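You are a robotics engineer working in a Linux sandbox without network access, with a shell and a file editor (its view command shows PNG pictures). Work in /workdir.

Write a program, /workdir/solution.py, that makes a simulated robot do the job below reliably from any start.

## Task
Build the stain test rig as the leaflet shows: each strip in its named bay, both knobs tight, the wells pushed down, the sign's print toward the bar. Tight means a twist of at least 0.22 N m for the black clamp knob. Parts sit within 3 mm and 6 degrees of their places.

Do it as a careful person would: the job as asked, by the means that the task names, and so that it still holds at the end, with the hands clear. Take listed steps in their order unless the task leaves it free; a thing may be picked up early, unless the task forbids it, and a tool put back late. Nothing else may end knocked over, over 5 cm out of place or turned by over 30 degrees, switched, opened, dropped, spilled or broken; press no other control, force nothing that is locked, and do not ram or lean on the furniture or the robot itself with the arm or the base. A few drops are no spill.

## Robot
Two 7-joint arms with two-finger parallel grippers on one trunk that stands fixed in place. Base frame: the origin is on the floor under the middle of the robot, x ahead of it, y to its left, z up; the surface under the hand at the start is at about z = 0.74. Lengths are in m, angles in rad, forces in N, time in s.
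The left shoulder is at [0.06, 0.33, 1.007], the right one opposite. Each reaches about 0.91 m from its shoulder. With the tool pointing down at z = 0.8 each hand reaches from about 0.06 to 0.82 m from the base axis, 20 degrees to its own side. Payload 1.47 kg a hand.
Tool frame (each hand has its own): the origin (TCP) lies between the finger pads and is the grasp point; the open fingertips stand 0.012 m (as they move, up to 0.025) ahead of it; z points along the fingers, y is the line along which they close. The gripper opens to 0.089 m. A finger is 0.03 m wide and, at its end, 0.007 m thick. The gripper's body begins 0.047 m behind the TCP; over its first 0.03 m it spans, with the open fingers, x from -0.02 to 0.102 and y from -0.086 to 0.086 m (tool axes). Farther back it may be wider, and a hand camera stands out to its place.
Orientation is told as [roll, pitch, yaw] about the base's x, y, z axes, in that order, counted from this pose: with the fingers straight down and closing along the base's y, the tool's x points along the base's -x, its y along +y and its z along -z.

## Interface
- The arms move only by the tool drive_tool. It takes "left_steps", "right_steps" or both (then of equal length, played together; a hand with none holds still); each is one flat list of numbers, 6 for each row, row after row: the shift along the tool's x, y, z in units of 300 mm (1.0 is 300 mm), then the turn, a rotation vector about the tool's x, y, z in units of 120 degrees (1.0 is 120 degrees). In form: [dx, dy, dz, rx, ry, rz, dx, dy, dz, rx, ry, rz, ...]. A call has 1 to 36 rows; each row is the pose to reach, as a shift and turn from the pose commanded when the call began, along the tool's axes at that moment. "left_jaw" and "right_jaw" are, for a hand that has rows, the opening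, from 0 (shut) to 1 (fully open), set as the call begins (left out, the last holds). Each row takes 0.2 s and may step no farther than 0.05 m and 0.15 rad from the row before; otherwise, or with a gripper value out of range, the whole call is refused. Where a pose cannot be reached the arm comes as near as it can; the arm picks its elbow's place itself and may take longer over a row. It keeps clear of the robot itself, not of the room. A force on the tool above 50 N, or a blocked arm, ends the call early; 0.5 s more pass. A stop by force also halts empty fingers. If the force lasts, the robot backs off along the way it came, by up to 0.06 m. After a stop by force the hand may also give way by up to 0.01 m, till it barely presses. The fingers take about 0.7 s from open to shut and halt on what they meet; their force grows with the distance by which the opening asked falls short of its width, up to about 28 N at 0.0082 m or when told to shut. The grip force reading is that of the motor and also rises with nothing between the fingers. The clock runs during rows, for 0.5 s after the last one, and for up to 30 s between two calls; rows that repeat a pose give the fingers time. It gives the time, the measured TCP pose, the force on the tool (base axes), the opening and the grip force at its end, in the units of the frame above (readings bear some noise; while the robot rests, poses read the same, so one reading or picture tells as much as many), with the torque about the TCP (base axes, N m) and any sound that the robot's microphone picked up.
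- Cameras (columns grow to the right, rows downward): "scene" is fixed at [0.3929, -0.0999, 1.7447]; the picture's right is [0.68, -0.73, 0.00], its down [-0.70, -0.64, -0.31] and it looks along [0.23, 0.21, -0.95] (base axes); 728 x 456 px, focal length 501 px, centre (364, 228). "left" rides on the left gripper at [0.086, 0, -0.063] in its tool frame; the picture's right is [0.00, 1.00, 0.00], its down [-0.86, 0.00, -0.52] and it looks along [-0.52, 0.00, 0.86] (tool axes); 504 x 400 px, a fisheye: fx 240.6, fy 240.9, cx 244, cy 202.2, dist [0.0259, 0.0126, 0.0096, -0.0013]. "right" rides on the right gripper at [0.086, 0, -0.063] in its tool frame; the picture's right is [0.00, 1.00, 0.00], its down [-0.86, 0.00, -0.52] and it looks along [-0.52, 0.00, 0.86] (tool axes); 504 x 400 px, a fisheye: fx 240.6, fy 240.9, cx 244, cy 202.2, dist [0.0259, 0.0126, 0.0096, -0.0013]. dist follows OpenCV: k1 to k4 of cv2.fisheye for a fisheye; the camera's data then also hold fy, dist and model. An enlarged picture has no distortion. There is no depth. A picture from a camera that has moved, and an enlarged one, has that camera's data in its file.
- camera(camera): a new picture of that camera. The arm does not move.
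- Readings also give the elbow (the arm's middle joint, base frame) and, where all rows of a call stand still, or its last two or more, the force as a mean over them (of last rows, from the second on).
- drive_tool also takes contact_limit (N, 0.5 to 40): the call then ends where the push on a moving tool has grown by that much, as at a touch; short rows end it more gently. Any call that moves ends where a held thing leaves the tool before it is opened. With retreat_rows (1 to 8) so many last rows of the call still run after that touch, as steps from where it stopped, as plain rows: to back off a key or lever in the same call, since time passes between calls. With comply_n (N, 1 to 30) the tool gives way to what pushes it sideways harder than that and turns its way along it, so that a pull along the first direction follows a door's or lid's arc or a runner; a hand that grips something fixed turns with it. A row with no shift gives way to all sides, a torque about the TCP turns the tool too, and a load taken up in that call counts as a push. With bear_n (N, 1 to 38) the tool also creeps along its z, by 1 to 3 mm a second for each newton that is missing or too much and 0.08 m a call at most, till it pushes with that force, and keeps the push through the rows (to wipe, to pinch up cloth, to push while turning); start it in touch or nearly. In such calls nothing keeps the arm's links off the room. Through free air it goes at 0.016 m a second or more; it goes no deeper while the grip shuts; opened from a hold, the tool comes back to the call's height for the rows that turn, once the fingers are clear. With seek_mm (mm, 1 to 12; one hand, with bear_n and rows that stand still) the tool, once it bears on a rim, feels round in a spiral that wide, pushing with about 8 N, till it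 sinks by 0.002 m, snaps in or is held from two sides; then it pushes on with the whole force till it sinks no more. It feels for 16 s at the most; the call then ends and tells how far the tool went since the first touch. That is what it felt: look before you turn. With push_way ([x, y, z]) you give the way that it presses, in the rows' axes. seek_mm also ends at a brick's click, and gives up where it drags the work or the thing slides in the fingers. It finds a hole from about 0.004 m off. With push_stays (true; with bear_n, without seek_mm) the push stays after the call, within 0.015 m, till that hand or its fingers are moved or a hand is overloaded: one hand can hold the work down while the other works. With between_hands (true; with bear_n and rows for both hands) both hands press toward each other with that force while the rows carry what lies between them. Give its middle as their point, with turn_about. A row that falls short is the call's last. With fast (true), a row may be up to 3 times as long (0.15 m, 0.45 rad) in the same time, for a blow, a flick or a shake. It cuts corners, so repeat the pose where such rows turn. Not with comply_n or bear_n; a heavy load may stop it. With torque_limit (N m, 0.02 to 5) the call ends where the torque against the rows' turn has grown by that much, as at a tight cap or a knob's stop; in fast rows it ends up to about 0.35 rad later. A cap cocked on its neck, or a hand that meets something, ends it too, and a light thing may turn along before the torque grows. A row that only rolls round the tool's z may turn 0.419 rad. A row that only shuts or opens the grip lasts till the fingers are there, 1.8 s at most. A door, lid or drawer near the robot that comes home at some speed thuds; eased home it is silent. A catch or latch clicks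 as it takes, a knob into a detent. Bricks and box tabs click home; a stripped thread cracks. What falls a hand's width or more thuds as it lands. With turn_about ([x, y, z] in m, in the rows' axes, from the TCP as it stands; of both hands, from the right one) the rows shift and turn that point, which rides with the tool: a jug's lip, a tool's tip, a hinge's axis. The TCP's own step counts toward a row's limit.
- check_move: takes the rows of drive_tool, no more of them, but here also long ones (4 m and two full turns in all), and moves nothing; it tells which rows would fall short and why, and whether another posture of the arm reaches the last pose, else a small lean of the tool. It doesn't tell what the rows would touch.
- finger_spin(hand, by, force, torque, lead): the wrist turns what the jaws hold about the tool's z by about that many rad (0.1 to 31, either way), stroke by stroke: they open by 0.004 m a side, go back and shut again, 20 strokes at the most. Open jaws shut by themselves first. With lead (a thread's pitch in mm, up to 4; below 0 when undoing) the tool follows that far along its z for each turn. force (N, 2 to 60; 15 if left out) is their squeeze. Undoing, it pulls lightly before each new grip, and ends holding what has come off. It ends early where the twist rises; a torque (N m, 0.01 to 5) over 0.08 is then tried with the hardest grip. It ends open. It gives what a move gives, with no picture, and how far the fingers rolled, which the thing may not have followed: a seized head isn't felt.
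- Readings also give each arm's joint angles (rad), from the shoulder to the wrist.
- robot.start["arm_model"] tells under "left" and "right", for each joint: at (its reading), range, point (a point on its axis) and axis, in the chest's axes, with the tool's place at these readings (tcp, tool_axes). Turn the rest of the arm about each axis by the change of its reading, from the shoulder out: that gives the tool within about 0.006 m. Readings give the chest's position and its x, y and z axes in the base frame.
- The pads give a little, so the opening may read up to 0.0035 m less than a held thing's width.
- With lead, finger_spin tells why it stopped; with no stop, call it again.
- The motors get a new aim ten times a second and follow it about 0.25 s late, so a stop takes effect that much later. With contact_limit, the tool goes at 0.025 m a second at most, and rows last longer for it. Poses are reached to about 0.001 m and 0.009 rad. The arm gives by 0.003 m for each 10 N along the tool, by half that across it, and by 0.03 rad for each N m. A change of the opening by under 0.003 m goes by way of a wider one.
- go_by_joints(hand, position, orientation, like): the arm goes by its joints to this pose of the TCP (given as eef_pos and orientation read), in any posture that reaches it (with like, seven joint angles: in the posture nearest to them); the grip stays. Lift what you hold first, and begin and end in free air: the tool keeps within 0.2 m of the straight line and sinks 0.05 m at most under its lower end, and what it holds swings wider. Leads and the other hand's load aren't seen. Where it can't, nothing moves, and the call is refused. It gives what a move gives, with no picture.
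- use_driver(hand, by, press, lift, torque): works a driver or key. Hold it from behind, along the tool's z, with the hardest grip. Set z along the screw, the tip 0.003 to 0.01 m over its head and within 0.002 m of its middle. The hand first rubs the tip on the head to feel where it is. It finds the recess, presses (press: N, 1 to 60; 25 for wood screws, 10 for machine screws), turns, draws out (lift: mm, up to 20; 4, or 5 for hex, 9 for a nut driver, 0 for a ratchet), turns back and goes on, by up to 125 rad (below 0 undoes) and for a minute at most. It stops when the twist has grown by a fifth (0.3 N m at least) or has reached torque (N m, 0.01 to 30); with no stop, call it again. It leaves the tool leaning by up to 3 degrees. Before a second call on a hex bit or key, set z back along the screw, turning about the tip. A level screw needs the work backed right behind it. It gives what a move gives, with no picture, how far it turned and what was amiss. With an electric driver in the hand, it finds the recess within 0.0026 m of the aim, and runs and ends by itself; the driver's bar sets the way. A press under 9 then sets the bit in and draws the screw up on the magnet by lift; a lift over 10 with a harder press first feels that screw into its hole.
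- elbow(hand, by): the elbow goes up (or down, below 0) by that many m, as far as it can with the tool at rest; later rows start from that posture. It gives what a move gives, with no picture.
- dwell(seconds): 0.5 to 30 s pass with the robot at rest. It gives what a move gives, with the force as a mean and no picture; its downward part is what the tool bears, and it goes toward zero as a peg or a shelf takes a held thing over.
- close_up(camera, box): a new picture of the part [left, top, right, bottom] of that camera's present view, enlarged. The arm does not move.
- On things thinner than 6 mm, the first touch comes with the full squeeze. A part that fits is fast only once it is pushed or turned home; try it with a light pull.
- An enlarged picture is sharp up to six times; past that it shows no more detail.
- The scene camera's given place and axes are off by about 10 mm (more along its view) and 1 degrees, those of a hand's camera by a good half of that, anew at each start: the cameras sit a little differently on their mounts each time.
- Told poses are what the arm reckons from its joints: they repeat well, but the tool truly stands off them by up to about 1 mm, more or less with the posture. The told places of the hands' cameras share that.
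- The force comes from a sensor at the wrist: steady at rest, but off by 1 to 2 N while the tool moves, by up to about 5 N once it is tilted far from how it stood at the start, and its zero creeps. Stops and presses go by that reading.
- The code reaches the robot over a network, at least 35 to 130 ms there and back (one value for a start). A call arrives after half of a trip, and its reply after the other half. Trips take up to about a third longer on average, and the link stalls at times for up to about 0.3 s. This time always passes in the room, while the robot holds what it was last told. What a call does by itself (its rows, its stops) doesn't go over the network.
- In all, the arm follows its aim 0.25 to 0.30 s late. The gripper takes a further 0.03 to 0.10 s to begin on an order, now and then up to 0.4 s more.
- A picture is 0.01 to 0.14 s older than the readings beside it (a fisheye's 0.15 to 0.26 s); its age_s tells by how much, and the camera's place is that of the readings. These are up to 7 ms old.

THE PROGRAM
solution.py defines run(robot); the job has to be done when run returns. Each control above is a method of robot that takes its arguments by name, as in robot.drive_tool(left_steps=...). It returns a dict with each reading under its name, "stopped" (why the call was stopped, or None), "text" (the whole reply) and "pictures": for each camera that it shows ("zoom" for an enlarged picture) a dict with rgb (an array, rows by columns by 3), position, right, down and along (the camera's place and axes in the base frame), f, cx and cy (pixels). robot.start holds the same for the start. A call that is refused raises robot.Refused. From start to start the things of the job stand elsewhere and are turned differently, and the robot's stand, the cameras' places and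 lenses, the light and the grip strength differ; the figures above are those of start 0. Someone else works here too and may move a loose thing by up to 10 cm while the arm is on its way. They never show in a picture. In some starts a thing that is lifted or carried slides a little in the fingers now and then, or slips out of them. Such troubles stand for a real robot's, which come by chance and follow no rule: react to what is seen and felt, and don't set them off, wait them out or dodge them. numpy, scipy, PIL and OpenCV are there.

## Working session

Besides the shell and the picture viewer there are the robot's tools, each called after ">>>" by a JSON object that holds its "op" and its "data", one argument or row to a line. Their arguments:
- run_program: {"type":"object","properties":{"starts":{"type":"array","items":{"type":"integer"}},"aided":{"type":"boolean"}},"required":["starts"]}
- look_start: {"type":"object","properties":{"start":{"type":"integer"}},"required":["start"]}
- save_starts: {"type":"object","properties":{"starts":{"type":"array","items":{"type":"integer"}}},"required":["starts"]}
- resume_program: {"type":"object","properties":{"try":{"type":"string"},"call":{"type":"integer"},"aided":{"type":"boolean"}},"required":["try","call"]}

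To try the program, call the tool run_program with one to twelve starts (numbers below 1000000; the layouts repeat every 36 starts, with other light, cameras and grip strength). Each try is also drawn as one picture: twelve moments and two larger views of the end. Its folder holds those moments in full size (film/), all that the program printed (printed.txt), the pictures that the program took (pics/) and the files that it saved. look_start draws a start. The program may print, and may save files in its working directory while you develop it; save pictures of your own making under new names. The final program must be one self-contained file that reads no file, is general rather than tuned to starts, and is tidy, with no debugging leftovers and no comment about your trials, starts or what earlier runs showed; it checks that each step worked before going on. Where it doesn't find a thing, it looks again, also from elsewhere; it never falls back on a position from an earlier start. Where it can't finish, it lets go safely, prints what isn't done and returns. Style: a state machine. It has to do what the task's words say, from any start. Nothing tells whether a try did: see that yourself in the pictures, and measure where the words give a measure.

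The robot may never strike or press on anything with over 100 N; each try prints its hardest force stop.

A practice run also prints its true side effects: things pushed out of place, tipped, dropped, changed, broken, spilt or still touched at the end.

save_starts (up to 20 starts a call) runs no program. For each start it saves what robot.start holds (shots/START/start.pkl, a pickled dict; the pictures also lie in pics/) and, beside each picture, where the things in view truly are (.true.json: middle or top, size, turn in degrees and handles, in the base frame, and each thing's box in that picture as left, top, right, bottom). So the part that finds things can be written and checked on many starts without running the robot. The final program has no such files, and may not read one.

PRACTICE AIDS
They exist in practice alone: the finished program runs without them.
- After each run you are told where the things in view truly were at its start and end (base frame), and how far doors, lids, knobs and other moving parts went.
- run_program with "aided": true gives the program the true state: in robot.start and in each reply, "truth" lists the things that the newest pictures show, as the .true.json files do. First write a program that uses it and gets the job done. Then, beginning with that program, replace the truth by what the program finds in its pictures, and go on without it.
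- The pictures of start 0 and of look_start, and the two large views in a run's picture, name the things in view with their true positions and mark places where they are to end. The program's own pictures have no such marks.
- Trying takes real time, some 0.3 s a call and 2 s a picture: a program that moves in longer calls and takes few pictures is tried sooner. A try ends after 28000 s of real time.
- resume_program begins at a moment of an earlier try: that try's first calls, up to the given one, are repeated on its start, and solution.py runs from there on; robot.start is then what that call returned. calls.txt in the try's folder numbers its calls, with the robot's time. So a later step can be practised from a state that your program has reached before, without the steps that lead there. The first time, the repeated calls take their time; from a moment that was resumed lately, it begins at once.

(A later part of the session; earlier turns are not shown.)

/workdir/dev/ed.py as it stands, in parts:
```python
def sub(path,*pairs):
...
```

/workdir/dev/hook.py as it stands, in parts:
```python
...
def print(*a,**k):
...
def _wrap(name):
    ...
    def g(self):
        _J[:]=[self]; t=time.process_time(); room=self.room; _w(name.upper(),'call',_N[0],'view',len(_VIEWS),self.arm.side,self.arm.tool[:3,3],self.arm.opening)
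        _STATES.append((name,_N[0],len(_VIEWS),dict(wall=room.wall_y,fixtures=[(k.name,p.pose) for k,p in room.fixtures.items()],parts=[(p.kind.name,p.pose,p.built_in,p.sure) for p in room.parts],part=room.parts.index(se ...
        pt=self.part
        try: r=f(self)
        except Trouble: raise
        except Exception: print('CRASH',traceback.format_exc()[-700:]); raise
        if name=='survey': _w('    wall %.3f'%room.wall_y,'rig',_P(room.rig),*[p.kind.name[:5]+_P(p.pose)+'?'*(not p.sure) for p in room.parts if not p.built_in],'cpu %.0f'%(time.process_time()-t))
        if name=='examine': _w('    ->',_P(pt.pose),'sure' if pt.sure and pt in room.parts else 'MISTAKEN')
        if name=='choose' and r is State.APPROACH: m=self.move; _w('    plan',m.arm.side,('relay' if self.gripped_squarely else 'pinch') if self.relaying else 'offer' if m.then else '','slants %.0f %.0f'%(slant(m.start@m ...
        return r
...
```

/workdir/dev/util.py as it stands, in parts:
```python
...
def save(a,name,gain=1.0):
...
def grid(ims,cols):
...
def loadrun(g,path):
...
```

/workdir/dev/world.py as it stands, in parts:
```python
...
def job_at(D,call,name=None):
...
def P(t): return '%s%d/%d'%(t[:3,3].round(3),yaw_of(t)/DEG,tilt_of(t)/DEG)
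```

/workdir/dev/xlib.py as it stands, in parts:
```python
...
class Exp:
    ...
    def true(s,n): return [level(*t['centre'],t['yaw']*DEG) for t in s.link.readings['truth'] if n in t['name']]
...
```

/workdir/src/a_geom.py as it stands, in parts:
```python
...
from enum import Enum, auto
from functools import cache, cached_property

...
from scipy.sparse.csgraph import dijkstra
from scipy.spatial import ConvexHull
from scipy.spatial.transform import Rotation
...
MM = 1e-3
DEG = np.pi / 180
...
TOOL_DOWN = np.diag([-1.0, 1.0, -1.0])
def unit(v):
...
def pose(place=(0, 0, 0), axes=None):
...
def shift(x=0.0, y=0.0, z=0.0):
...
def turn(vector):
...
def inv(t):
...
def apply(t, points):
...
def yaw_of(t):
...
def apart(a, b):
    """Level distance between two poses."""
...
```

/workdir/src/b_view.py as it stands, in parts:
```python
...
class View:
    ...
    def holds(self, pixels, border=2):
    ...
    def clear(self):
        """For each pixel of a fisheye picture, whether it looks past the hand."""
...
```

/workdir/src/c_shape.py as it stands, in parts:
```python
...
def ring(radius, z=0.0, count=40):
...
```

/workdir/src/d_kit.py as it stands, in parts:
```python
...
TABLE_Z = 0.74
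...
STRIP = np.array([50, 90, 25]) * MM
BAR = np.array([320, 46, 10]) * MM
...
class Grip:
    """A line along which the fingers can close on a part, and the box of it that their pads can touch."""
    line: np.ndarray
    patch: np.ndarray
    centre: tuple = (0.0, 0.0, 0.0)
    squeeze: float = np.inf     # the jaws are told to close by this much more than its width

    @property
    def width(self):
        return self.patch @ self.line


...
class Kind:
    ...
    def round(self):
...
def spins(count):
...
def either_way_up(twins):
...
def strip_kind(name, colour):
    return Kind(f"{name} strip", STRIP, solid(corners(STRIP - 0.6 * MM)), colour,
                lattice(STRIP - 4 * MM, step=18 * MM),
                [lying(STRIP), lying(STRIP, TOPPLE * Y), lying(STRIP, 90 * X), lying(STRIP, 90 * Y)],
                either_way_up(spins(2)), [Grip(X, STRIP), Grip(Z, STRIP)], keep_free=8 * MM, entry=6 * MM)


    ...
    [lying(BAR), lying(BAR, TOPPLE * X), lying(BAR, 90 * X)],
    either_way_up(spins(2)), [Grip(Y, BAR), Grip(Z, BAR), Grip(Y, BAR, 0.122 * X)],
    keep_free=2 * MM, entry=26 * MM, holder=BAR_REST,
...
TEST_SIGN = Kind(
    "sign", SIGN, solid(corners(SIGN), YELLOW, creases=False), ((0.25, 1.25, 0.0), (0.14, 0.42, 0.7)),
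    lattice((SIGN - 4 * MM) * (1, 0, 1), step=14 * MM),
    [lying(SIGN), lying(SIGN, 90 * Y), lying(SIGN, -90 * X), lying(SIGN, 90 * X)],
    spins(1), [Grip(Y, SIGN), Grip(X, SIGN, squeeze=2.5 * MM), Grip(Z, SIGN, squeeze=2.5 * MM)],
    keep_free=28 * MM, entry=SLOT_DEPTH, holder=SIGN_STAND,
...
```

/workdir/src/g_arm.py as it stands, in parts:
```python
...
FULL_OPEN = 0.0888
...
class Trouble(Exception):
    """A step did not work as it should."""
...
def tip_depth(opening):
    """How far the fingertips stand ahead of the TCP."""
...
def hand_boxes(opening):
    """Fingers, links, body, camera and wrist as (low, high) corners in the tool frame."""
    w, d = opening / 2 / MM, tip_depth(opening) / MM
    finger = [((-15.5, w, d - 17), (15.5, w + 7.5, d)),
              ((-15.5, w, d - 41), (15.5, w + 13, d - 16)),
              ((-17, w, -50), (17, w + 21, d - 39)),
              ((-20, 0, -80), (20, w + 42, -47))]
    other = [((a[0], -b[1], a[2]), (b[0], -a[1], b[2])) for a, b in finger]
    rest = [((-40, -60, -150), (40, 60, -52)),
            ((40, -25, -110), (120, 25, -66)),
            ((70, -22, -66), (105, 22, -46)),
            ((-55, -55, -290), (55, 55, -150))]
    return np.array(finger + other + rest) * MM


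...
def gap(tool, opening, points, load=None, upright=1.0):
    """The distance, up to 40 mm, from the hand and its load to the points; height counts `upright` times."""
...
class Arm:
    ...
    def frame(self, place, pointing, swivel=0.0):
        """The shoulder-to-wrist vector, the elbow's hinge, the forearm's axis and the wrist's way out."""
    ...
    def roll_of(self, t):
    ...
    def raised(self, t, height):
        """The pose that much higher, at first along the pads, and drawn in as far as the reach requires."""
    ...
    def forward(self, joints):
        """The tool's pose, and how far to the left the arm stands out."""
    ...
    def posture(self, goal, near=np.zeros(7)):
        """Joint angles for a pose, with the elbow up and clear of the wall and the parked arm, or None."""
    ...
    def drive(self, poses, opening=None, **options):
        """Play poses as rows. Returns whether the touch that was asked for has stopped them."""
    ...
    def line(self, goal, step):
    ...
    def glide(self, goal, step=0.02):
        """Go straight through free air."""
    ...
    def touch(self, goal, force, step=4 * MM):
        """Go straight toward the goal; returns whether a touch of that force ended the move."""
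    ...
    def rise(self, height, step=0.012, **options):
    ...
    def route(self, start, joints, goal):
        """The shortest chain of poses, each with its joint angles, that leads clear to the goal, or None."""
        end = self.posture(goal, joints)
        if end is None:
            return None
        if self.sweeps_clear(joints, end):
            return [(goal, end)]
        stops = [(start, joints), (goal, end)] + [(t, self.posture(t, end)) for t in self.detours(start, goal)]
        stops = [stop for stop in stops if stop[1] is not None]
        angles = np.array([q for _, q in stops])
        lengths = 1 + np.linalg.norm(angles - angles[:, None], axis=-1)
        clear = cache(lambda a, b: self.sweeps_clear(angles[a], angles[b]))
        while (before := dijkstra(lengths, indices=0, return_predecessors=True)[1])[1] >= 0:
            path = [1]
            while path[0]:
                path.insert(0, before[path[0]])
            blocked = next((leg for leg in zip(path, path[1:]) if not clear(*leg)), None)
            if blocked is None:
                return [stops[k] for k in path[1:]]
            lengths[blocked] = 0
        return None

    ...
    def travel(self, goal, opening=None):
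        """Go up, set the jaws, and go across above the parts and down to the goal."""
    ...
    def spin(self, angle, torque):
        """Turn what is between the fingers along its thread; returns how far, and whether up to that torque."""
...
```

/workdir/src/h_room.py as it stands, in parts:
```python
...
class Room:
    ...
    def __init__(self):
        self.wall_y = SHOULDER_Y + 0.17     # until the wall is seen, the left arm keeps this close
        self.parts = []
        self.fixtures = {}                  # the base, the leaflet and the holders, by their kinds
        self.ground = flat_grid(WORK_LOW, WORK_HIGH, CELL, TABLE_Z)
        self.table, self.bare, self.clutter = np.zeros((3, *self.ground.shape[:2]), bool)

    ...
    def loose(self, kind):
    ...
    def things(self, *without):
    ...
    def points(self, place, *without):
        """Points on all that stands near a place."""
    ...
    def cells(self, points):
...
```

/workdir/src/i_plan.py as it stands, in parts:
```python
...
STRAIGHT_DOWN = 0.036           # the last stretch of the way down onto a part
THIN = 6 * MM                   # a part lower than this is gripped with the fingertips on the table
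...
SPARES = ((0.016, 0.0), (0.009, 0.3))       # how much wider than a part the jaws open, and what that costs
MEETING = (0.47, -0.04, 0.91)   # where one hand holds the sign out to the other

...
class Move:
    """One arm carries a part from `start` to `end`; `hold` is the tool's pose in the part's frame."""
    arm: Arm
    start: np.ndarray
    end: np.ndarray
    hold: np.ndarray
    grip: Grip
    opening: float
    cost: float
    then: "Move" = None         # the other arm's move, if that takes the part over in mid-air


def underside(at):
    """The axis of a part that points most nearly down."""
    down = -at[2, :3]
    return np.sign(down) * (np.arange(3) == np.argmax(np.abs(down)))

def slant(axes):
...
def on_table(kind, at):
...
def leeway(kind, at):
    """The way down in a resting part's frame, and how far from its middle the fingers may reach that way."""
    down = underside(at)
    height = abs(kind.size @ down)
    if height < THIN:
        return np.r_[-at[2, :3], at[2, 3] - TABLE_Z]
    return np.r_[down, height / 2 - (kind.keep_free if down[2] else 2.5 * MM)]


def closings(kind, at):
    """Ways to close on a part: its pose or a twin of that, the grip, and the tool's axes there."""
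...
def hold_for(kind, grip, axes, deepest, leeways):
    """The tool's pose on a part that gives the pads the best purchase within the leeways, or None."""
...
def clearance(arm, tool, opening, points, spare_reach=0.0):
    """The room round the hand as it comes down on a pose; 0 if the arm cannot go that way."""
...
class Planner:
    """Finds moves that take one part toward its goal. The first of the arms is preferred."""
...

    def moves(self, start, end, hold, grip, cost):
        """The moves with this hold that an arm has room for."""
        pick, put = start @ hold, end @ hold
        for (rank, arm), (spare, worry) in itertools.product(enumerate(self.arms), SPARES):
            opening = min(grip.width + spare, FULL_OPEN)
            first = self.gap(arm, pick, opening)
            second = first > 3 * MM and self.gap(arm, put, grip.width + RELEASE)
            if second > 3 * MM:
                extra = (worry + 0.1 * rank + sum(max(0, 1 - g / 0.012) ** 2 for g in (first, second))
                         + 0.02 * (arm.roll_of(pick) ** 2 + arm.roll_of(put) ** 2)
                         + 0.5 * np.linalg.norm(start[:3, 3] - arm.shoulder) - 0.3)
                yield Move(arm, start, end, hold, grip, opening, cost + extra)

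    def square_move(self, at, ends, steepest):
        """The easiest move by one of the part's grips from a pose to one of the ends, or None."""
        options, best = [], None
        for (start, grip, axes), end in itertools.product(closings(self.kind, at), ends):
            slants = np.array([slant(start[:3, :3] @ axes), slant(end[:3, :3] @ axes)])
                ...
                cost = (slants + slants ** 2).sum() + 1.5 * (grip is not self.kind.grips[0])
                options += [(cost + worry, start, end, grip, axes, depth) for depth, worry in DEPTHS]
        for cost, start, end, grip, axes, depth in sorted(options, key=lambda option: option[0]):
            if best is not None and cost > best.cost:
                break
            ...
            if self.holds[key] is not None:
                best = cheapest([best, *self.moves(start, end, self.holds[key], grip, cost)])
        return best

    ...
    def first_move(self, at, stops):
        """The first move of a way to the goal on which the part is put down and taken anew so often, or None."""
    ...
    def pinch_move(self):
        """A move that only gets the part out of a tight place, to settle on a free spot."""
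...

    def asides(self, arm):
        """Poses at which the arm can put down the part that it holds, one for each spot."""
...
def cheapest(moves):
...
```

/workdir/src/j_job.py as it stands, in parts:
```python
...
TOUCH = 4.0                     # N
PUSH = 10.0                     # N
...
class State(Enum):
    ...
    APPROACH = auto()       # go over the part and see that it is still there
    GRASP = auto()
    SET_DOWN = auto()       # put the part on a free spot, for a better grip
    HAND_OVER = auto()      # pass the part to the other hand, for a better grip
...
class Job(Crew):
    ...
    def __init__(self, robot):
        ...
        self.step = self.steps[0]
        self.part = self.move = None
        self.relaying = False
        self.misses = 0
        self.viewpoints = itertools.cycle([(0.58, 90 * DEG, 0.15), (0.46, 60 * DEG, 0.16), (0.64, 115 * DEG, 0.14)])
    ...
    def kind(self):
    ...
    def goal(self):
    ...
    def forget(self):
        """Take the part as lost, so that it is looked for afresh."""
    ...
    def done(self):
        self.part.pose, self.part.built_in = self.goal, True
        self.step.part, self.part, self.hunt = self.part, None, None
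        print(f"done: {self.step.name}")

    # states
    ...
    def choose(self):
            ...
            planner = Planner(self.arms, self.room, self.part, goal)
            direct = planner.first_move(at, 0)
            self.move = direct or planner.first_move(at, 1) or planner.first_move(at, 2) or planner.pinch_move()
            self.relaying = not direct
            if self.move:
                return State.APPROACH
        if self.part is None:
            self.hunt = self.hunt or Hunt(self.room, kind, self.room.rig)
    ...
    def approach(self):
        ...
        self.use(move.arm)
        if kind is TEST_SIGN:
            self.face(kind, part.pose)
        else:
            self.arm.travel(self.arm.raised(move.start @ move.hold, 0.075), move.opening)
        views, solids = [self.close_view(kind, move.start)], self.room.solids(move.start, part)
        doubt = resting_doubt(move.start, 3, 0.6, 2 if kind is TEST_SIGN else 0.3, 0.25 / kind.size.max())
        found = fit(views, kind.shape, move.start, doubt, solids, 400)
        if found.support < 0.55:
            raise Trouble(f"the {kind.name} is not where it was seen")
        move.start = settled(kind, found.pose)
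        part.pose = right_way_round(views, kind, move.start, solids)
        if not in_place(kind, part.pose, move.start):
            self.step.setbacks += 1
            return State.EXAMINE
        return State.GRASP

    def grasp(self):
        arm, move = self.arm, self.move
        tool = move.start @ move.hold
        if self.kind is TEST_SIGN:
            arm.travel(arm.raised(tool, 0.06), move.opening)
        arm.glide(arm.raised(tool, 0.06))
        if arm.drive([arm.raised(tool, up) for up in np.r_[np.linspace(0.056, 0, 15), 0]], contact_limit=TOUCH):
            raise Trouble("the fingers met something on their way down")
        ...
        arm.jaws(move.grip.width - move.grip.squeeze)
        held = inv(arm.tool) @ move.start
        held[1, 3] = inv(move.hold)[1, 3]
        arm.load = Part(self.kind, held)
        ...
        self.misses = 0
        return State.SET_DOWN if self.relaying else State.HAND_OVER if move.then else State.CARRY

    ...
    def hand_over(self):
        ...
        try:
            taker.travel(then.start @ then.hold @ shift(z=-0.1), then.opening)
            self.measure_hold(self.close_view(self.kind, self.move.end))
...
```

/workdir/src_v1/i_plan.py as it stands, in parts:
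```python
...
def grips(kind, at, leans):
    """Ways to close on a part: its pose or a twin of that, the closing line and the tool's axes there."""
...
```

View /workdir/view/a.png

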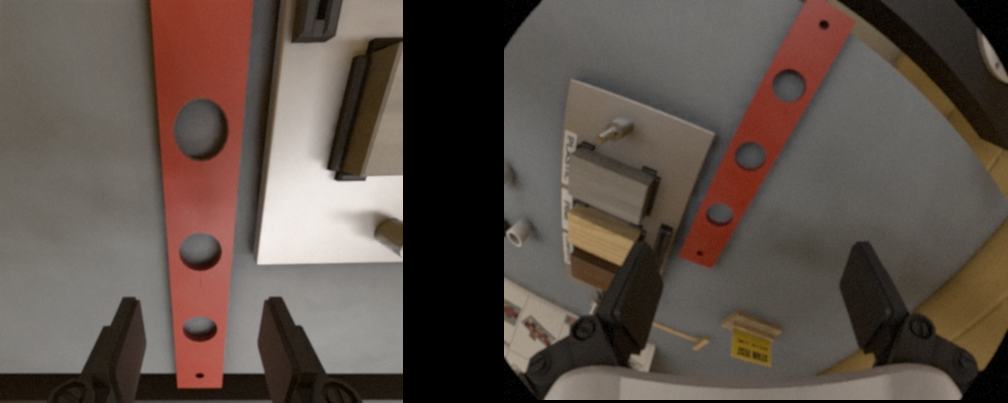

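```bash
cd /workdir && for s in 35 39 50 53; do grep -B4 -m1 "no grip" runs/026_start$s/trace.txt | cut -c1-170; done; grep wall runs/026_start39/trace.txt; python - <<'EOF'
import sys; sys.path.insert(0,'dev')
from world import *
ims=[]
for s in (35,39,50,53):
    D=loadrun(g,f'runs/026_start{s}'); V=D['views']; ims+=[V[-1].rgb,V[-3].rgb]
    print(s,[(n,P(p)) for n,p in D['states'][-1][3]['fixtures']])
save(grid([cv2.resize(i,None,fx=.8,fy=.8) for i in ims],4),'a',1.3)
EOF
```

```text
EXAMINE call 403 view 117 left [ 0.461  -0.0554  0.93  ] 0.0888
    fit pin_down clamp bar v [117, 119, 121] sup 0.94 seen 1.00 [-0.  0.  0.] [-0. -0.  0.]
    -> [ 0.457 -0.007  0.782]-169/45 sure
CHOOSE call 415 view 123 left [ 0.457  -0.0066  0.9417] 0.0888
>> clamp bar on the studs, choose: no grip on the clamp bar is within reach
    fit refit_rig rig v [26, 27] sup 0.82 seen 0.78 [-0.1  0.3 -0. ] [0.1 0.1 0. ]
    fit seated pine strip v [26] sup 0.99 seen 0.86 [-0.3  1.3  0.9] [ 0.2 -0.3  0.3]
>> done: pine strip in its bay
CHOOSE call 96 view 28 left [ 0.4799 -0.077   0.8571] 0.058
>> composite strip in its bay, choose: no grip on the composite strip is within reach
EXAMINE call 969 view 277 right [ 0.4781 -0.0801  0.9302] 0.0889
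    fit pin_down clamp bar v [277, 279, 281] sup 0.98 seen 1.00 [0. 0. 0.] [ 0. -0.  0.]
    -> [ 0.505 -0.032  0.776]151/48 sure
CHOOSE call 981 view 283 right [ 0.5049 -0.0321  0.9352] 0.0889
>> clamp bar on the studs, choose: no grip on the clamp bar is within reach
EXAMINE call 728 view 211 left [0.511 0.108 0.93 ] 0.0888
    fit pin_down clamp bar v [211, 213, 215] sup 0.87 seen 1.00 [0. 0. 0.] [ 0.  0. -0.]
    -> [0.428 0.174 0.745]-126/0 sure
CHOOSE call 740 view 217 left [0.4282 0.1737 0.9041] 0.0888
>> clamp bar on the studs, choose: no grip on the clamp bar is within reach
    wall 0.489 rig [ 0.479 -0.083  0.755]174/0 clamp[ 0.718 -0.107  0.757]85/0 sign[0.676 0.156 0.783]-96/0 plast[0.517 0.076 0.751]-83/0 pine [0.518 0.267 0.752]111/0 compo[0.859 0.164 0.752]127/0 well[ 0.536 -0.291  0.758]-19/0 well[ 0.571 -0.378  0.758]90/0 well[ 0.67  -0.429  0.758]55/0 knob[ 0.439 -0.475  0.752]118/0 knob[ 0.45  -0.259  0.751]125/0 cpu 18
35 [('base', '[ 0.459 -0.051  0.755]10/0'), ('leaflet', '[ 0.824 -0.005  0.741]-95/0'), ("bar's rest", '[0.753 0.034 0.74 ]-88/0'), ("sign's stand", '[0.579 0.283 0.74 ]61/0')]
39 [('base', '[ 0.479 -0.082  0.755]174/0'), ('leaflet', '[ 0.808 -0.137  0.741]-87/0'), ("bar's rest", '[ 0.718 -0.107  0.74 ]85/0'), ("sign's stand", '[0.676 0.156 0.74 ]-96/0')]
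50 [('base', '[ 0.476 -0.084  0.755]150/0'), ('leaflet', '[ 0.817 -0.094  0.74 ]-91/0'), ("bar's rest", '[ 0.753 -0.182  0.74 ]-90/0'), ("sign's stand", '[0.747 0.136 0.74 ]-114/0')]
53 [('base', '[0.514 0.106 0.755]-127/0'), ('leaflet', '[0.83  0.028 0.741]-86/0'), ("bar's rest", '[0.741 0.079 0.74 ]91/0'), ("sign's stand", '[0.709 0.358 0.74 ]-92/0')]
```

View /workdir/view/a.png

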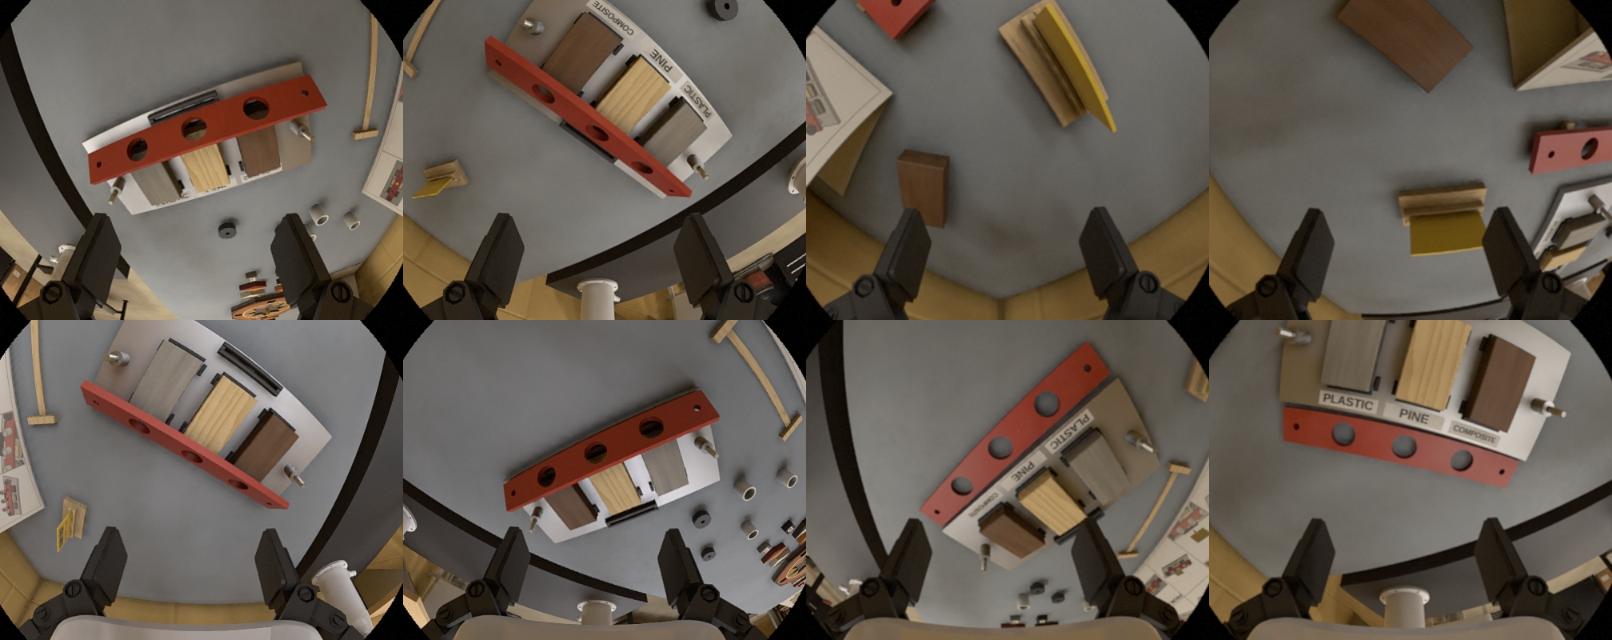

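```bash
cd /workdir && cat > dev/p6.py <<'EOF'
from world import *
D=pickle.load(open('runs/026_start39/log.pkl','rb')); j=job_at(D,96,'choose'); j.step=j.steps[2]; j.part=j.room.loose(j.kind)[0]
pl=Planner(j.arms,j.room,j.part,j.goal); a=j.arm; kind=j.kind; print(a.side)
pts=j.room.points(j.part.pose[:3,3],j.part)
for start,grip,axes in closings(kind,j.part.pose):
    h=hold_for(kind,grip,axes,.012,np.array([leeway(kind,start)]*2))
    if h is None: continue
    t=start@h; far=pose(STRAIGHT_DOWN*Z+.015*unit(t[:3,3]-a.shoulder))@t
    if t[0,2]<-.1: continue
    print(t[:3,2].round(2),t[:3,0].round(1),'span %.3f %.3f'%tuple(np.linalg.norm(a.frame(x[:3,3],x[:3,2])[0]) for x in (t,far)),'roll %.2f'%a.roll_of(t),a.posture(t) is not None,a.posture(far) is not None,'gap %.1f'%(gap(t,.066,pts)*1e3),'cl %.1f'%(1e3*clearance(a,t,.066,pts)),['%.0f'%(1e3*pl.gap(a,j.goal@tw@h,.058)) for tw in kind.twins])
EOF
python dev/p6.py
```

```text
left
[-0.  0. -1.] [-0.8 -0.6 -0. ] span 0.742 0.757 roll 2.29 False False gap 15.1 cl 0.0 ['11', '11', '0', '0']
[ 0.11  0.09 -0.99] [-0.8 -0.6 -0.1] span 0.719 0.734 roll 2.23 False False gap 7.2 cl 0.0 ['12', '11', '0', '0']
[ 0.22  0.17 -0.96] [-0.8 -0.6 -0.3] span 0.698 0.713 roll 2.15 False False gap 1.7 cl 0.0 ['11', '11', '0', '0']
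[ 0.32  0.25 -0.91] [-0.7 -0.5 -0.4] span 0.680 0.694 roll 2.06 False False gap 0.0 cl 0.0 ['10', '10', '0', '0']
[ 0.42  0.32 -0.85] [-0.7 -0.5 -0.5] span 0.664 0.677 roll 1.95 False False gap 0.0 cl 0.0 ['9', '9', '0', '0']
[ 0.51  0.39 -0.77] [-0.6 -0.5 -0.6] span 0.652 0.664 roll 1.83 False False gap 0.0 cl 0.0 ['9', '9', '0', '0']
[ 0.61  0.47 -0.64] [-0.5 -0.4 -0.8] span 0.644 0.653 roll 1.56 True False gap 0.0 cl 0.0 ['0', '0', '0', '0']
[ 0.67  0.51 -0.53] [-0.4 -0.3 -0.8] span 0.640 0.647 roll 1.35 True False gap 0.0 cl 0.0 ['0', '0', '0', '0']
[ 0.73  0.55 -0.41] [-0.3 -0.2 -0.9] span 0.639 0.644 roll 1.19 True False gap 0.0 cl 0.0 ['0', '0', '0', '0']
[-0.  0. -1.] [0.8 0.6 0. ] span 0.742 0.757 roll -0.86 False False gap 15.1 cl 0.0 ['11', '11', '0', '0']
[ 0.11  0.09 -0.99] [0.8 0.6 0.1] span 0.719 0.734 roll -0.91 False False gap 7.2 cl 0.0 ['12', '11', '0', '0']
[ 0.22  0.17 -0.96] [0.8 0.6 0.3] span 0.698 0.713 roll -0.99 False False gap 1.7 cl 0.0 ['11', '11', '0', '0']
[ 0.32  0.25 -0.91] [0.7 0.5 0.4] span 0.680 0.694 roll -1.08 False False gap 0.0 cl 0.0 ['10', '10', '0', '0']
[ 0.42  0.32 -0.85] [0.7 0.5 0.5] span 0.664 0.677 roll -1.19 False False gap 0.0 cl 0.0 ['9', '9', '0', '0']
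[ 0.51  0.39 -0.77] [0.6 0.5 0.6] span 0.652 0.664 roll -1.31 False False gap 0.0 cl 0.0 ['9', '9', '0', '0']
[ 0.61  0.47 -0.64] [0.5 0.4 0.8] span 0.644 0.653 roll -1.59 True False gap 0.0 cl 0.0 ['9', '9', '0', '0']
[ 0.67  0.51 -0.53] [0.4 0.3 0.8] span 0.640 0.647 roll -1.79 True False gap 0.0 cl 0.0 ['0', '9', '0', '0']
[ 0.73  0.55 -0.41] [0.3 0.2 0.9] span 0.639 0.644 roll -1.95 True False gap 0.0 cl 0.0 ['0', '2', '0', '0']
```

```bash
cd /workdir && ls shots | tr '\n' ' '; ls shots/3 shots/3/pics; python - <<'EOF'
import json,glob
for s in (3,0,1,2):
    T={}
    for f in glob.glob(f'/workdir/shots/{s}/pics/*.true.json'):
        d=json.load(open(f))
        for t in (d if isinstance(d,list) else d['things']):
            if 'strip' in t['name'] or 'sign' in t['name']: T[t['name']]=(t.get('middle'),t.get('turn'))
    print(s,T)
EOF
cat dev/p2.py | head -40
```

```text
0 1 10 11 12 13 14 15 16 17 18 19 2 20 21 22 23 24 25 26 27 28 29 3 30 31 32 33 34 35 4 5 6 7 8 9 shots/3:
pics
start.pkl

shots/3/pics:
000_left.json
000_left.png
000_left.true.json
000_right.json
000_right.png
000_right.true.json
000_scene.json
000_scene.png
000_scene.true.json
3 {'plastic test strip': (None, None), 'pine test strip': (None, None), 'composite test strip': (None, None), 'yellow test sign': (None, None)}
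0 {'plastic test strip': (None, None), 'pine test strip': (None, None), 'composite test strip': (None, None), 'yellow test sign': (None, None)}
1 {'plastic test strip': (None, None), 'pine test strip': (None, None), 'composite test strip': (None, None), 'yellow test sign': (None, None)}
2 {'plastic test strip': (None, None), 'pine test strip': (None, None), 'composite test strip': (None, None), 'yellow test sign': (None, None)}
from p1 import *
for s,k,xy in ((0,STRIPS['composite'],(.81,.34)),(3,STRIPS['composite'],(.86,.16)),(13,STRIPS['pine'],(.6,.5)),(20,STAIN_WELL,(.83,-.19)),(23,STAIN_WELL,(.81,-.21)),(1,TEST_SIGN,(0,0)),(15,TEST_SIGN,(0,0))):
    room,arms=world(s); p=min(room.loose(k),key=lambda p:np.linalg.norm(p.pose[:2,3]-xy)); print(s,room.wall_y,apply(room.leaflet.pose,[(-.21,0,-.145),(.21,0,-.145)]).ravel())
    a=arms[0] if p.pose[1,3]>0 else arms[1]; o=[]
    for start,c,axes,_ in grips(k,p.pose,(0,)):
        if slant(start[:3,:3]@axes)>.9: continue
        h=hold_for(k,c,axes,(underside(start),))
        if h is None: o.append('H'); continue
        t=start@h
        if a.posture(t) is None: o.append('.' if np.linalg.norm(a.frame(t[:3,3],t[:3,2])[0])>STRETCH else 'j'); continue
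        o.append(' %d:%d:%.0f '%(round(slant(t)/DEG*np.sign(t[2,0])),a.posture(a.raised(t,.1)) is not None,1e3*gap(t,abs(k.patch@c)+.009,room.points(t[:3,3],p),upright=4)))
    print('  ',''.join(o)[:600])
```

```bash
cd /workdir && cat > /tmp/e4.py <<'EOF'
import sys; sys.path.insert(0,'dev')
from ed import *
sub('src/a_geom.py','from functools import cache, cached_property','from functools import cache, cached_property, partial',
'from scipy.spatial import ConvexHull','from scipy.spatial import ConvexHull, KDTree')
sub('src/g_arm.py','(15.5, w + 7.5, d))','(15.5, w + 9.5, d))',
'''        stops = [stop for stop in stops if stop[1] is not None]
''','''        stops = [stop for stop in stops if stop[1] is not None]
        stops += [(self.forward(q)[0], q) for _, aim in stops[1:21] for q in np.linspace(joints, aim, 4)[1:-1]]
''')
sub('src/d_kit.py','''    squeeze: float = np.inf     # the jaws are told to close by this much more than its width
''','''    squeeze: float = np.inf     # the jaws are told to close by this much more than its width
    slews: tuple = (0,)         # degrees by which the closing jaws may turn the part about its z
''',
'''                either_way_up(spins(2)), [Grip(X, STRIP), Grip(Z, STRIP)], keep_free=8 * MM, entry=6 * MM)''',
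'''                either_way_up(spins(2)), [Grip(X, STRIP, slews=(0, 12, -12, 20, -20, 28, -28)), Grip(Z, STRIP)],
                keep_free=8 * MM, entry=6 * MM)''',
'[Grip(Y, BAR), Grip(Z, BAR), Grip(Y, BAR, 0.122 * X)]','[Grip(Y, BAR), Grip(Z, BAR), Grip(Y, BAR, 0.068 * X), Grip(Y, BAR, 0.122 * X)]')
sub('src/h_room.py','''        self.fixtures = {} ''','''        self.picks = []                     # the poses from which the present part has been taken hold of
        self.fixtures = {} ''')
sub('src/i_plan.py','''    cost: float
    then: "Move" = None         # the other arm's move, if that takes the part over in mid-air
''','''    cost: float
    slew: np.ndarray            # how the closing jaws turn the part
    then: "Move" = None         # the other arm's move, if that takes the part over in mid-air

    @property
    def pick(self):
        return self.start @ self.slew @ self.hold
''',
'''        return np.r_[-at[2, :3], at[2, 3] - TABLE_Z]
''','''        return np.r_[-at[2, :3], at[2, 3] - TABLE_Z]
    if -at[2, :3] @ down < np.cos(20 * DEG) and apply(at, kind.skin)[:, 2].min() > TABLE_Z + THIN:
        return np.r_[-at[2, :3], (kind.skin @ -at[2, :3]).max() + THIN]
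''',
'''    def moves(self, start, end, hold, grip, cost):
        """The moves with this hold that an arm has room for."""
        pick, put = start @ hold, end @ hold
        for (rank, arm), (spare, worry) in itertools.product(enumerate(self.arms), SPARES):
            opening = min(grip.width + spare, FULL_OPEN)
''','''    def repeats(self, pick):
        """How often the fingers have closed on much the same spot in vain."""
        return sum(np.linalg.norm(apply(pick, 0.02 * Z) - apply(old, 0.02 * Z)) < 0.015
                   and abs(pick[:3, 1] @ old[:3, 1]) > 0.98 for old in self.room.picks)

    def moves(self, start, end, hold, grip, cost, slew=0):
        """The moves with this hold that an arm has room for."""
        pick, put = start @ turn(Z * slew * DEG) @ hold, end @ hold
        repeats = self.repeats(pick)
        if repeats > 2 or slew and gap(pick, FULL_OPEN, apply(start, self.kind.skin)) < 2.5 * MM:
            return
        for (rank, arm), (spare, worry) in itertools.product(enumerate(self.arms), SPARES):
            opening = FULL_OPEN if slew else min(grip.width + spare, FULL_OPEN)
''',
'''                extra = (worry + 0.1 * rank + sum(''','''                extra = (worry + 0.1 * rank + 0.8 * repeats
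                         + sum(''',
'opening, cost + extra)','opening, cost + extra, turn(Z * slew * DEG))',
'''                options += [(cost + worry, start, end, grip, axes, depth) for depth, worry in DEPTHS]
        for cost, start, end, grip, axes, depth in''','''                options += [(cost + worry + 0.08 * abs(slew), start, end, grip, axes, depth, slew)
                            for depth, worry in DEPTHS for slew in grip.slews]
        for cost, start, end, grip, axes, depth, slew in''',
'self.holds[key], grip, cost)])','self.holds[key], grip, cost, slew)])',
'''    def asides(self, arm):''','''    def drag_move(self):
        """A move that slides the part a little toward the open, with the fingertips pressing on its top."""
        at, skin = self.part.pose, self.part.skin
        points = self.room.points(at[:3, 3], self.part)
        others = KDTree(points[points[:, 2] > skin[:, 2].min() + 3 * MM])

        def openness(way):
            room = sum(min(others.query(skin + share * way)[0].min(), 0.03) for share in (0.25, 0.5, 1))
            return room * self.room.table[tuple(self.room.cells(skin + way).T)].mean()

        end = pose(max(ring(DRAG, count=16), key=openness)) @ at
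        grip = Grip(Y, self.kind.size.max() / 12 * Y)
        place = (*at[:2, 3], skin[:, 2].max() + tip_depth(grip.width))
        return cheapest(move for spin in spins(12) for move in
                        self.moves(at, end, inv(at) @ pose(place, spin[:3, :3] @ TOOL_DOWN), grip, 0))

    def asides(self, arm):''',
'''MEETING = ''','''DRAG = 0.035                    # a part that gives no room for a grip is dragged this far
MEETING = ''')
sub('src/j_job.py','''    GRASP = auto()
''','''    DRAG = auto()           # slide the part away from what leaves no room for a grip
    GRASP = auto()
''',
'''        self.part = self.move = None
        self.relaying = False
''','''        self.part = self.move = None
        self.purpose = State.CARRY      # the state that carries out the move
''',
'''            direct = planner.first_move(at, 0)
            self.move = direct or planner.first_move(at, 1) or planner.first_move(at, 2) or planner.pinch_move()
            self.relaying = not direct
            if self.move:
                return State.APPROACH
''','''            for self.purpose, plan in ((State.CARRY, partial(planner.first_move, at, 0)),
                                       (State.SET_DOWN, partial(planner.first_move, at, 1)),
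                                       (State.SET_DOWN, partial(planner.first_move, at, 2)),
                                       (State.SET_DOWN, planner.pinch_move),
                                       (State.DRAG, planner.drag_move)):
                self.move = plan()
                if self.move:
                    return State.APPROACH
''',
'self.arm.raised(move.start @ move.hold, 0.075)','self.arm.raised(move.pick, 0.075)',
'''        return State.GRASP

''','''        if kind is TEST_SIGN:
            self.arm.travel(self.arm.raised(move.pick, 0.06), move.opening)
        self.arm.glide(self.arm.raised(move.pick, 0.06))
        self.room.picks.append(move.pick)
        return State.DRAG if self.purpose is State.DRAG else State.GRASP

    def drag(self):
        arm, move = self.arm, self.move
        if not arm.touch(shift(z=-0.012) @ move.pick, TOUCH):
            raise Trouble(f"the fingers did not meet the {self.kind.name}")
        way = DRAG * unit((move.end - move.start)[:3, 3] * (1, 1, 0))
        arm.drive(arm.line(pose(way) @ arm.aim, 3 * MM), bear_n=PUSH / 2, contact_limit=PUSH)
        arm.rise(0.07)
        self.part.pose = move.end
        self.step.setbacks += 1
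        self.forget()
        return State.SEARCH

''',
'''        arm, move = self.arm, self.move
        tool = move.start @ move.hold
        if self.kind is TEST_SIGN:
            arm.travel(arm.raised(tool, 0.06), move.opening)
        arm.glide(arm.raised(tool, 0.06))
''','''        arm, move, tool = self.arm, self.move, self.move.pick
''',
'held = inv(arm.tool) @ move.start\n','held = inv(arm.tool) @ move.start @ move.slew\n',
'return State.SET_DOWN if self.relaying else State.HAND_OVER if move.then else State.CARRY','return State.HAND_OVER if move.then else self.purpose',
'taker.travel(then.start @ then.hold @','taker.travel(then.pick @',
'''self.part, None, None
''','''self.part, None, None
        self.room.picks.clear()
''')
sub('dev/hook.py',"if self.relaying else 'offer'","if self.purpose is State.SET_DOWN else 'DRAG' if self.purpose is State.DRAG else 'offer'")
EOF
python /tmp/e4.py && ./mk.sh dev/hook.py && cat > dev/p7.py <<'EOF'
# whole-job planning on every logged layout
from world import *
def plan(j,goal):
    pl=Planner(j.arms,j.room,j.part,goal); at=j.part.pose
    for tag,f in (('F',lambda:pl.first_move(at,0)),('r',lambda:pl.first_move(at,1)),('rr',lambda:pl.first_move(at,2)),('p',pl.pinch_move),('d',pl.drag_move)):
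        m=f()
        if m: return tag,m
    return 'NONE',None
def chain(j,goal):
    o=[]
    for k in range(5):
        tag,m=plan(j,goal)
        if not m: o.append(tag); break
        o.append('%s%s%.0f %.0f/%.0f%s c%.1f'%(tag,m.arm.side[0].upper(),m.grip.width*1e3,slant(m.pick)/DEG,slant(m.end@m.hold)/DEG,' s%.0f'%(yaw_of(m.slew)/DEG) if yaw_of(m.slew) else '',m.cost))
        j.arms.sort(key=lambda a:a is not m.arm)
        if tag=='F': break
        j.part.pose=on_table(j.part.kind,m.end)
    return o,m
if __name__=='__main__':
  R={}
  for p in sorted(glob.glob('runs/0[12]*/log.pkl')):
    if p[5:8] in('017','022','023','026'): R[int(p.split('start')[1].split('/')[0])%36]=R.get(int(p.split('start')[1].split('/')[0])%36) if 'start52' in p else p
  for s in sorted(R):
    if len(sys.argv)>1 and str(s) not in sys.argv: continue
    D=pickle.load(open(R[s],'rb')); j=job_at(D,[x[1] for x in D['states'] if x[0]=='choose'][0]); out=[]
    for st in j.steps:
        j.step=st; L=sorted(j.room.loose(st.kind),key=lambda p:apart(p.pose,j.goal))
        if not L: out.append('missing '+st.kind.name); continue
        j.part=L[0]; xy=j.part.pose[:2,3].round(2); o,m=chain(j,j.goal)
        if len(o)>1 or not m or m.cost>1.6: out.append('%s%s %s'%(st.kind.name[:5],xy,', '.join(o)))
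        j.part.pose,j.part.built_in=j.goal,True
    if out: print(s,' | '.join(out),flush=True)
  print(len(R))
EOF
time python dev/p7.py
```

```text
1 sign[0.77 0.31] FL80 8/8 c2.0
3 compo[0.86 0.16] NONE
6 clamp[ 0.74 -0.  ] FL46 8/8 c2.0
8 clamp[ 0.75 -0.02] FR46 0/0 c1.8
11 clamp[0.74 0.03] FL46 8/8 c2.0
12 clamp[0.75 0.03] FL46 0/0 c1.7
13 pine [0.61 0.51] FL50 24/24 s-12 c2.3 | clamp[0.75 0.02] FL46 0/0 c1.7
14 sign[0.75 0.14] FL80 8/8 c2.0
15 well[ 0.87 -0.39] rR30 32/32 c1.9, FR30 0/0 c-0.0 | sign[0.76 0.2 ] FL80 8/7 c2.0
17 pine [0.85 0.36] FL50 32/32 c2.0
18 clamp[0.76 0.08] FR46 24/24 c3.0
19 clamp[ 0.75 -0.04] FR46 0/0 c1.8
21 clamp[0.74 0.01] FR46 0/0 c1.8 | sign[0.61 0.3 ] rL3 50/40 c3.0, FL3 50/40 c2.9
24 clamp[ 0.74 -0.05] FL46 8/8 c2.0
25 clamp[ 0.75 -0.07] FR46 8/8 c2.1
27 clamp[ 0.74 -0.04] FR46 0/0 c1.8
28 clamp[ 0.74 -0.01] FL46 8/8 c2.0
29 clamp[0.74 0.02] FL46 0/0 c1.7
30 clamp[ 0.75 -0.  ] FL46 16/16 c2.4
35 clamp[0.75 0.03] FL46 8/8 c2.0 | sign[0.58 0.28] rL3 50/40 c3.0, FL3 50/40 c2.9
36
real	2m29.804s
user	2m28.562s
sys	0m0.832s
```

```bash
cd /workdir && for r in 023_start24 023_start25 023_start27 023_start30 026_start35 026_start47 026_start48 022_start18; do grep -A2 "done: composite" runs/$r/trace.txt | grep plan | cut -c1-120; done; cat > dev/p6.py <<'EOF'
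from world import *
def why(j,goal,slews=(0,),maxs=.5):
    pl=Planner(j.arms,j.room,j.part,goal); kind=j.part.kind; pts=j.room.points(j.part.pose[:3,3],j.part)
    for a in j.arms:
      for start,grip,axes in closings(kind,j.part.pose):
        if grip is not kind.grips[0]: continue
        h=hold_for(kind,grip,axes,.012,np.array([leeway(kind,start)]*2))
        if h is None: continue
        for sl in slews:
            t=start@turn(Z*sl*DEG)@h; far=pose(STRAIGHT_DOWN*Z+.015*unit(t[:3,3]-a.shoulder))@t; op=FULL_OPEN if sl else grip.width+.009
            sp=tuple(np.linalg.norm(a.frame(x[:3,3],x[:3,2])[0]) for x in (t,far))
            if t[0,2]<-.1 or slant(t)>maxs or sp[0]>.655: continue
            print(a.side[0],sl,t[:3,2].round(2),'span %.3f %.3f'%sp,'roll %.2f'%a.roll_of(t),int(a.posture(t) is not None),int(a.posture(far) is not None),'gap %.1f'%(gap(t,op,pts)*1e3),'own %.1f'%(gap(t,op,j.part.skin)*1e3),'cl %.1f'%(1e3*clearance(a,t,op,pts)),['%.0f'%(1e3*pl.gap(a,goal@tw@h,grip.width+.008)) for tw in kind.twins[:2]])
if __name__=='__main__':
  for r,k,sl,ms in (('026_start48',3,(0,),.1),('022_start18',3,(0,),.1),('026_start39',2,(-20,-28),.75)):
    D=pickle.load(open(f'runs/{r}/log.pkl','rb')); j=job_at(D,[x[1] for x in D['states'] if x[0]=='choose'][0]); j.step=j.steps[k]; j.part=j.room.loose(j.kind)[0]; print(r); why(j,j.goal,sl,ms)
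EOF
python dev/p6.py
```

```text
    plan right  slants 16 16 open 62 cost 0.98 [ 0.741 -0.052  0.757]94/0 [ 0.504 -0.111  0.785]-88/0 cpu 0.2
    plan right  slants 16 16 open 62 cost 0.99 [ 0.745 -0.07   0.757]94/0 [ 0.527 -0.02   0.785]126/0 cpu 0.1
    plan right  slants 16 16 open 62 cost 0.98 [ 0.738 -0.037  0.757]93/0 [ 0.596 -0.083  0.785]-89/0 cpu 0.2
    plan left  slants 32 32 open 62 cost 1.96 [ 0.753 -0.004  0.757]-88/0 [0.601 0.006 0.785]-91/0 cpu 0.5
    plan left  slants 8 8 open 62 cost 1.98 [0.753 0.034 0.757]91/0 [ 0.46  -0.055  0.785]10/0 cpu 0.2
    plan left  slants 8 8 open 62 cost 1.97 [0.742 0.029 0.757]89/0 [0.52  0.018 0.785]-178/0 cpu 0.3
    plan left  slants 0 0 open 62 cost 1.66 [0.746 0.03  0.757]92/0 [0.602 0.003 0.785]92/0 cpu 0.2
    plan left  slants 24 24 open 62 cost 1.34 [0.756 0.08  0.757]-93/0 [0.606 0.074 0.785]87/0 cpu 0.2
026_start48
022_start18
026_start39
l -28 [ 0.4   0.07 -0.91] span 0.652 0.665 roll 2.64 0 0 gap 0.0 own 7.0 cl 0.0 ['16', '16']
l -20 [ 0.5   0.16 -0.85] span 0.636 0.648 roll 2.27 1 0 gap 0.0 own 11.3 cl 0.0 ['17', '16']
l -28 [ 0.52  0.09 -0.85] span 0.629 0.641 roll 2.45 1 1 gap 0.0 own 6.7 cl 0.0 ['17', '16']
l -20 [ 0.61  0.19 -0.77] span 0.622 0.632 roll 1.99 1 1 gap 0.0 own 10.7 cl 0.0 ['17', '16']
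l -28 [ 0.63  0.11 -0.77] span 0.614 0.623 roll 2.16 1 1 gap 0.0 own 6.2 cl 0.0 ['17', '16']
l -28 [ 0.4   0.07 -0.91] span 0.652 0.665 roll -0.50 0 0 gap 0.0 own 7.0 cl 0.0 ['16', '16']
l -20 [ 0.5   0.16 -0.85] span 0.636 0.648 roll -0.87 1 0 gap 0.0 own 11.3 cl 0.0 ['17', '16']
l -28 [ 0.52  0.09 -0.85] span 0.629 0.641 roll -0.69 1 1 gap 0.0 own 6.7 cl 0.0 ['17', '16']
l -20 [ 0.61  0.19 -0.77] span 0.622 0.632 roll -1.15 1 1 gap 0.0 own 10.7 cl 0.0 ['17', '16']
l -28 [ 0.63  0.11 -0.77] span 0.614 0.623 roll -0.98 1 1 gap 0.0 own 6.2 cl 0.0 ['17', '16']
```

```bash
cd /workdir && for r in 26 27; do grep ">>" runs/023_start$r/trace.txt | grep -v done | cut -c1-200 | head -5; done; cat > /tmp/q.py <<'EOF'
import sys; sys.path.insert(0,'dev')
from world import *
D=pickle.load(open(f'runs/026_start39/log.pkl','rb')); j=job_at(D,[x[1] for x in D['states'] if x[0]=='choose'][0]); r=j.room
im=np.zeros((*r.table.shape,3),'uint8'); im[r.table]=90; im[r.bare&r.table]=150; im[r.clutter]=(255,0,0)
for t in r.things(): im[tuple(r.cells(t.skin).T)]=(0,0,255)
save(cv2.resize(im[::-1,::-1],None,fx=1.6,fy=1.6,interpolation=0),'a')
EOF
python /tmp/q.py
```

```text
>> composite strip in its bay, seat: the composite strip has slid so far that the hand has no room
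>> clamp bar on the studs, check: the clamp bar does not sit as it should
>> sign in its slot, print toward the bar, seat: the sign has slid so far that the hand has no room
>> The rig is built.
>> clamp bar on the studs, check: the clamp bar does not sit as it should
>> knob 1 tight, grasp: the fingers closed to 0 mm
>> sign in its slot, print toward the bar, seat: the sign has slid so far that the hand has no room
>> sign in its slot, print toward the bar, set_down: stopped (left hand): the held thing left the tool; the commanded pose is now the measured one
>> The rig is built.
```

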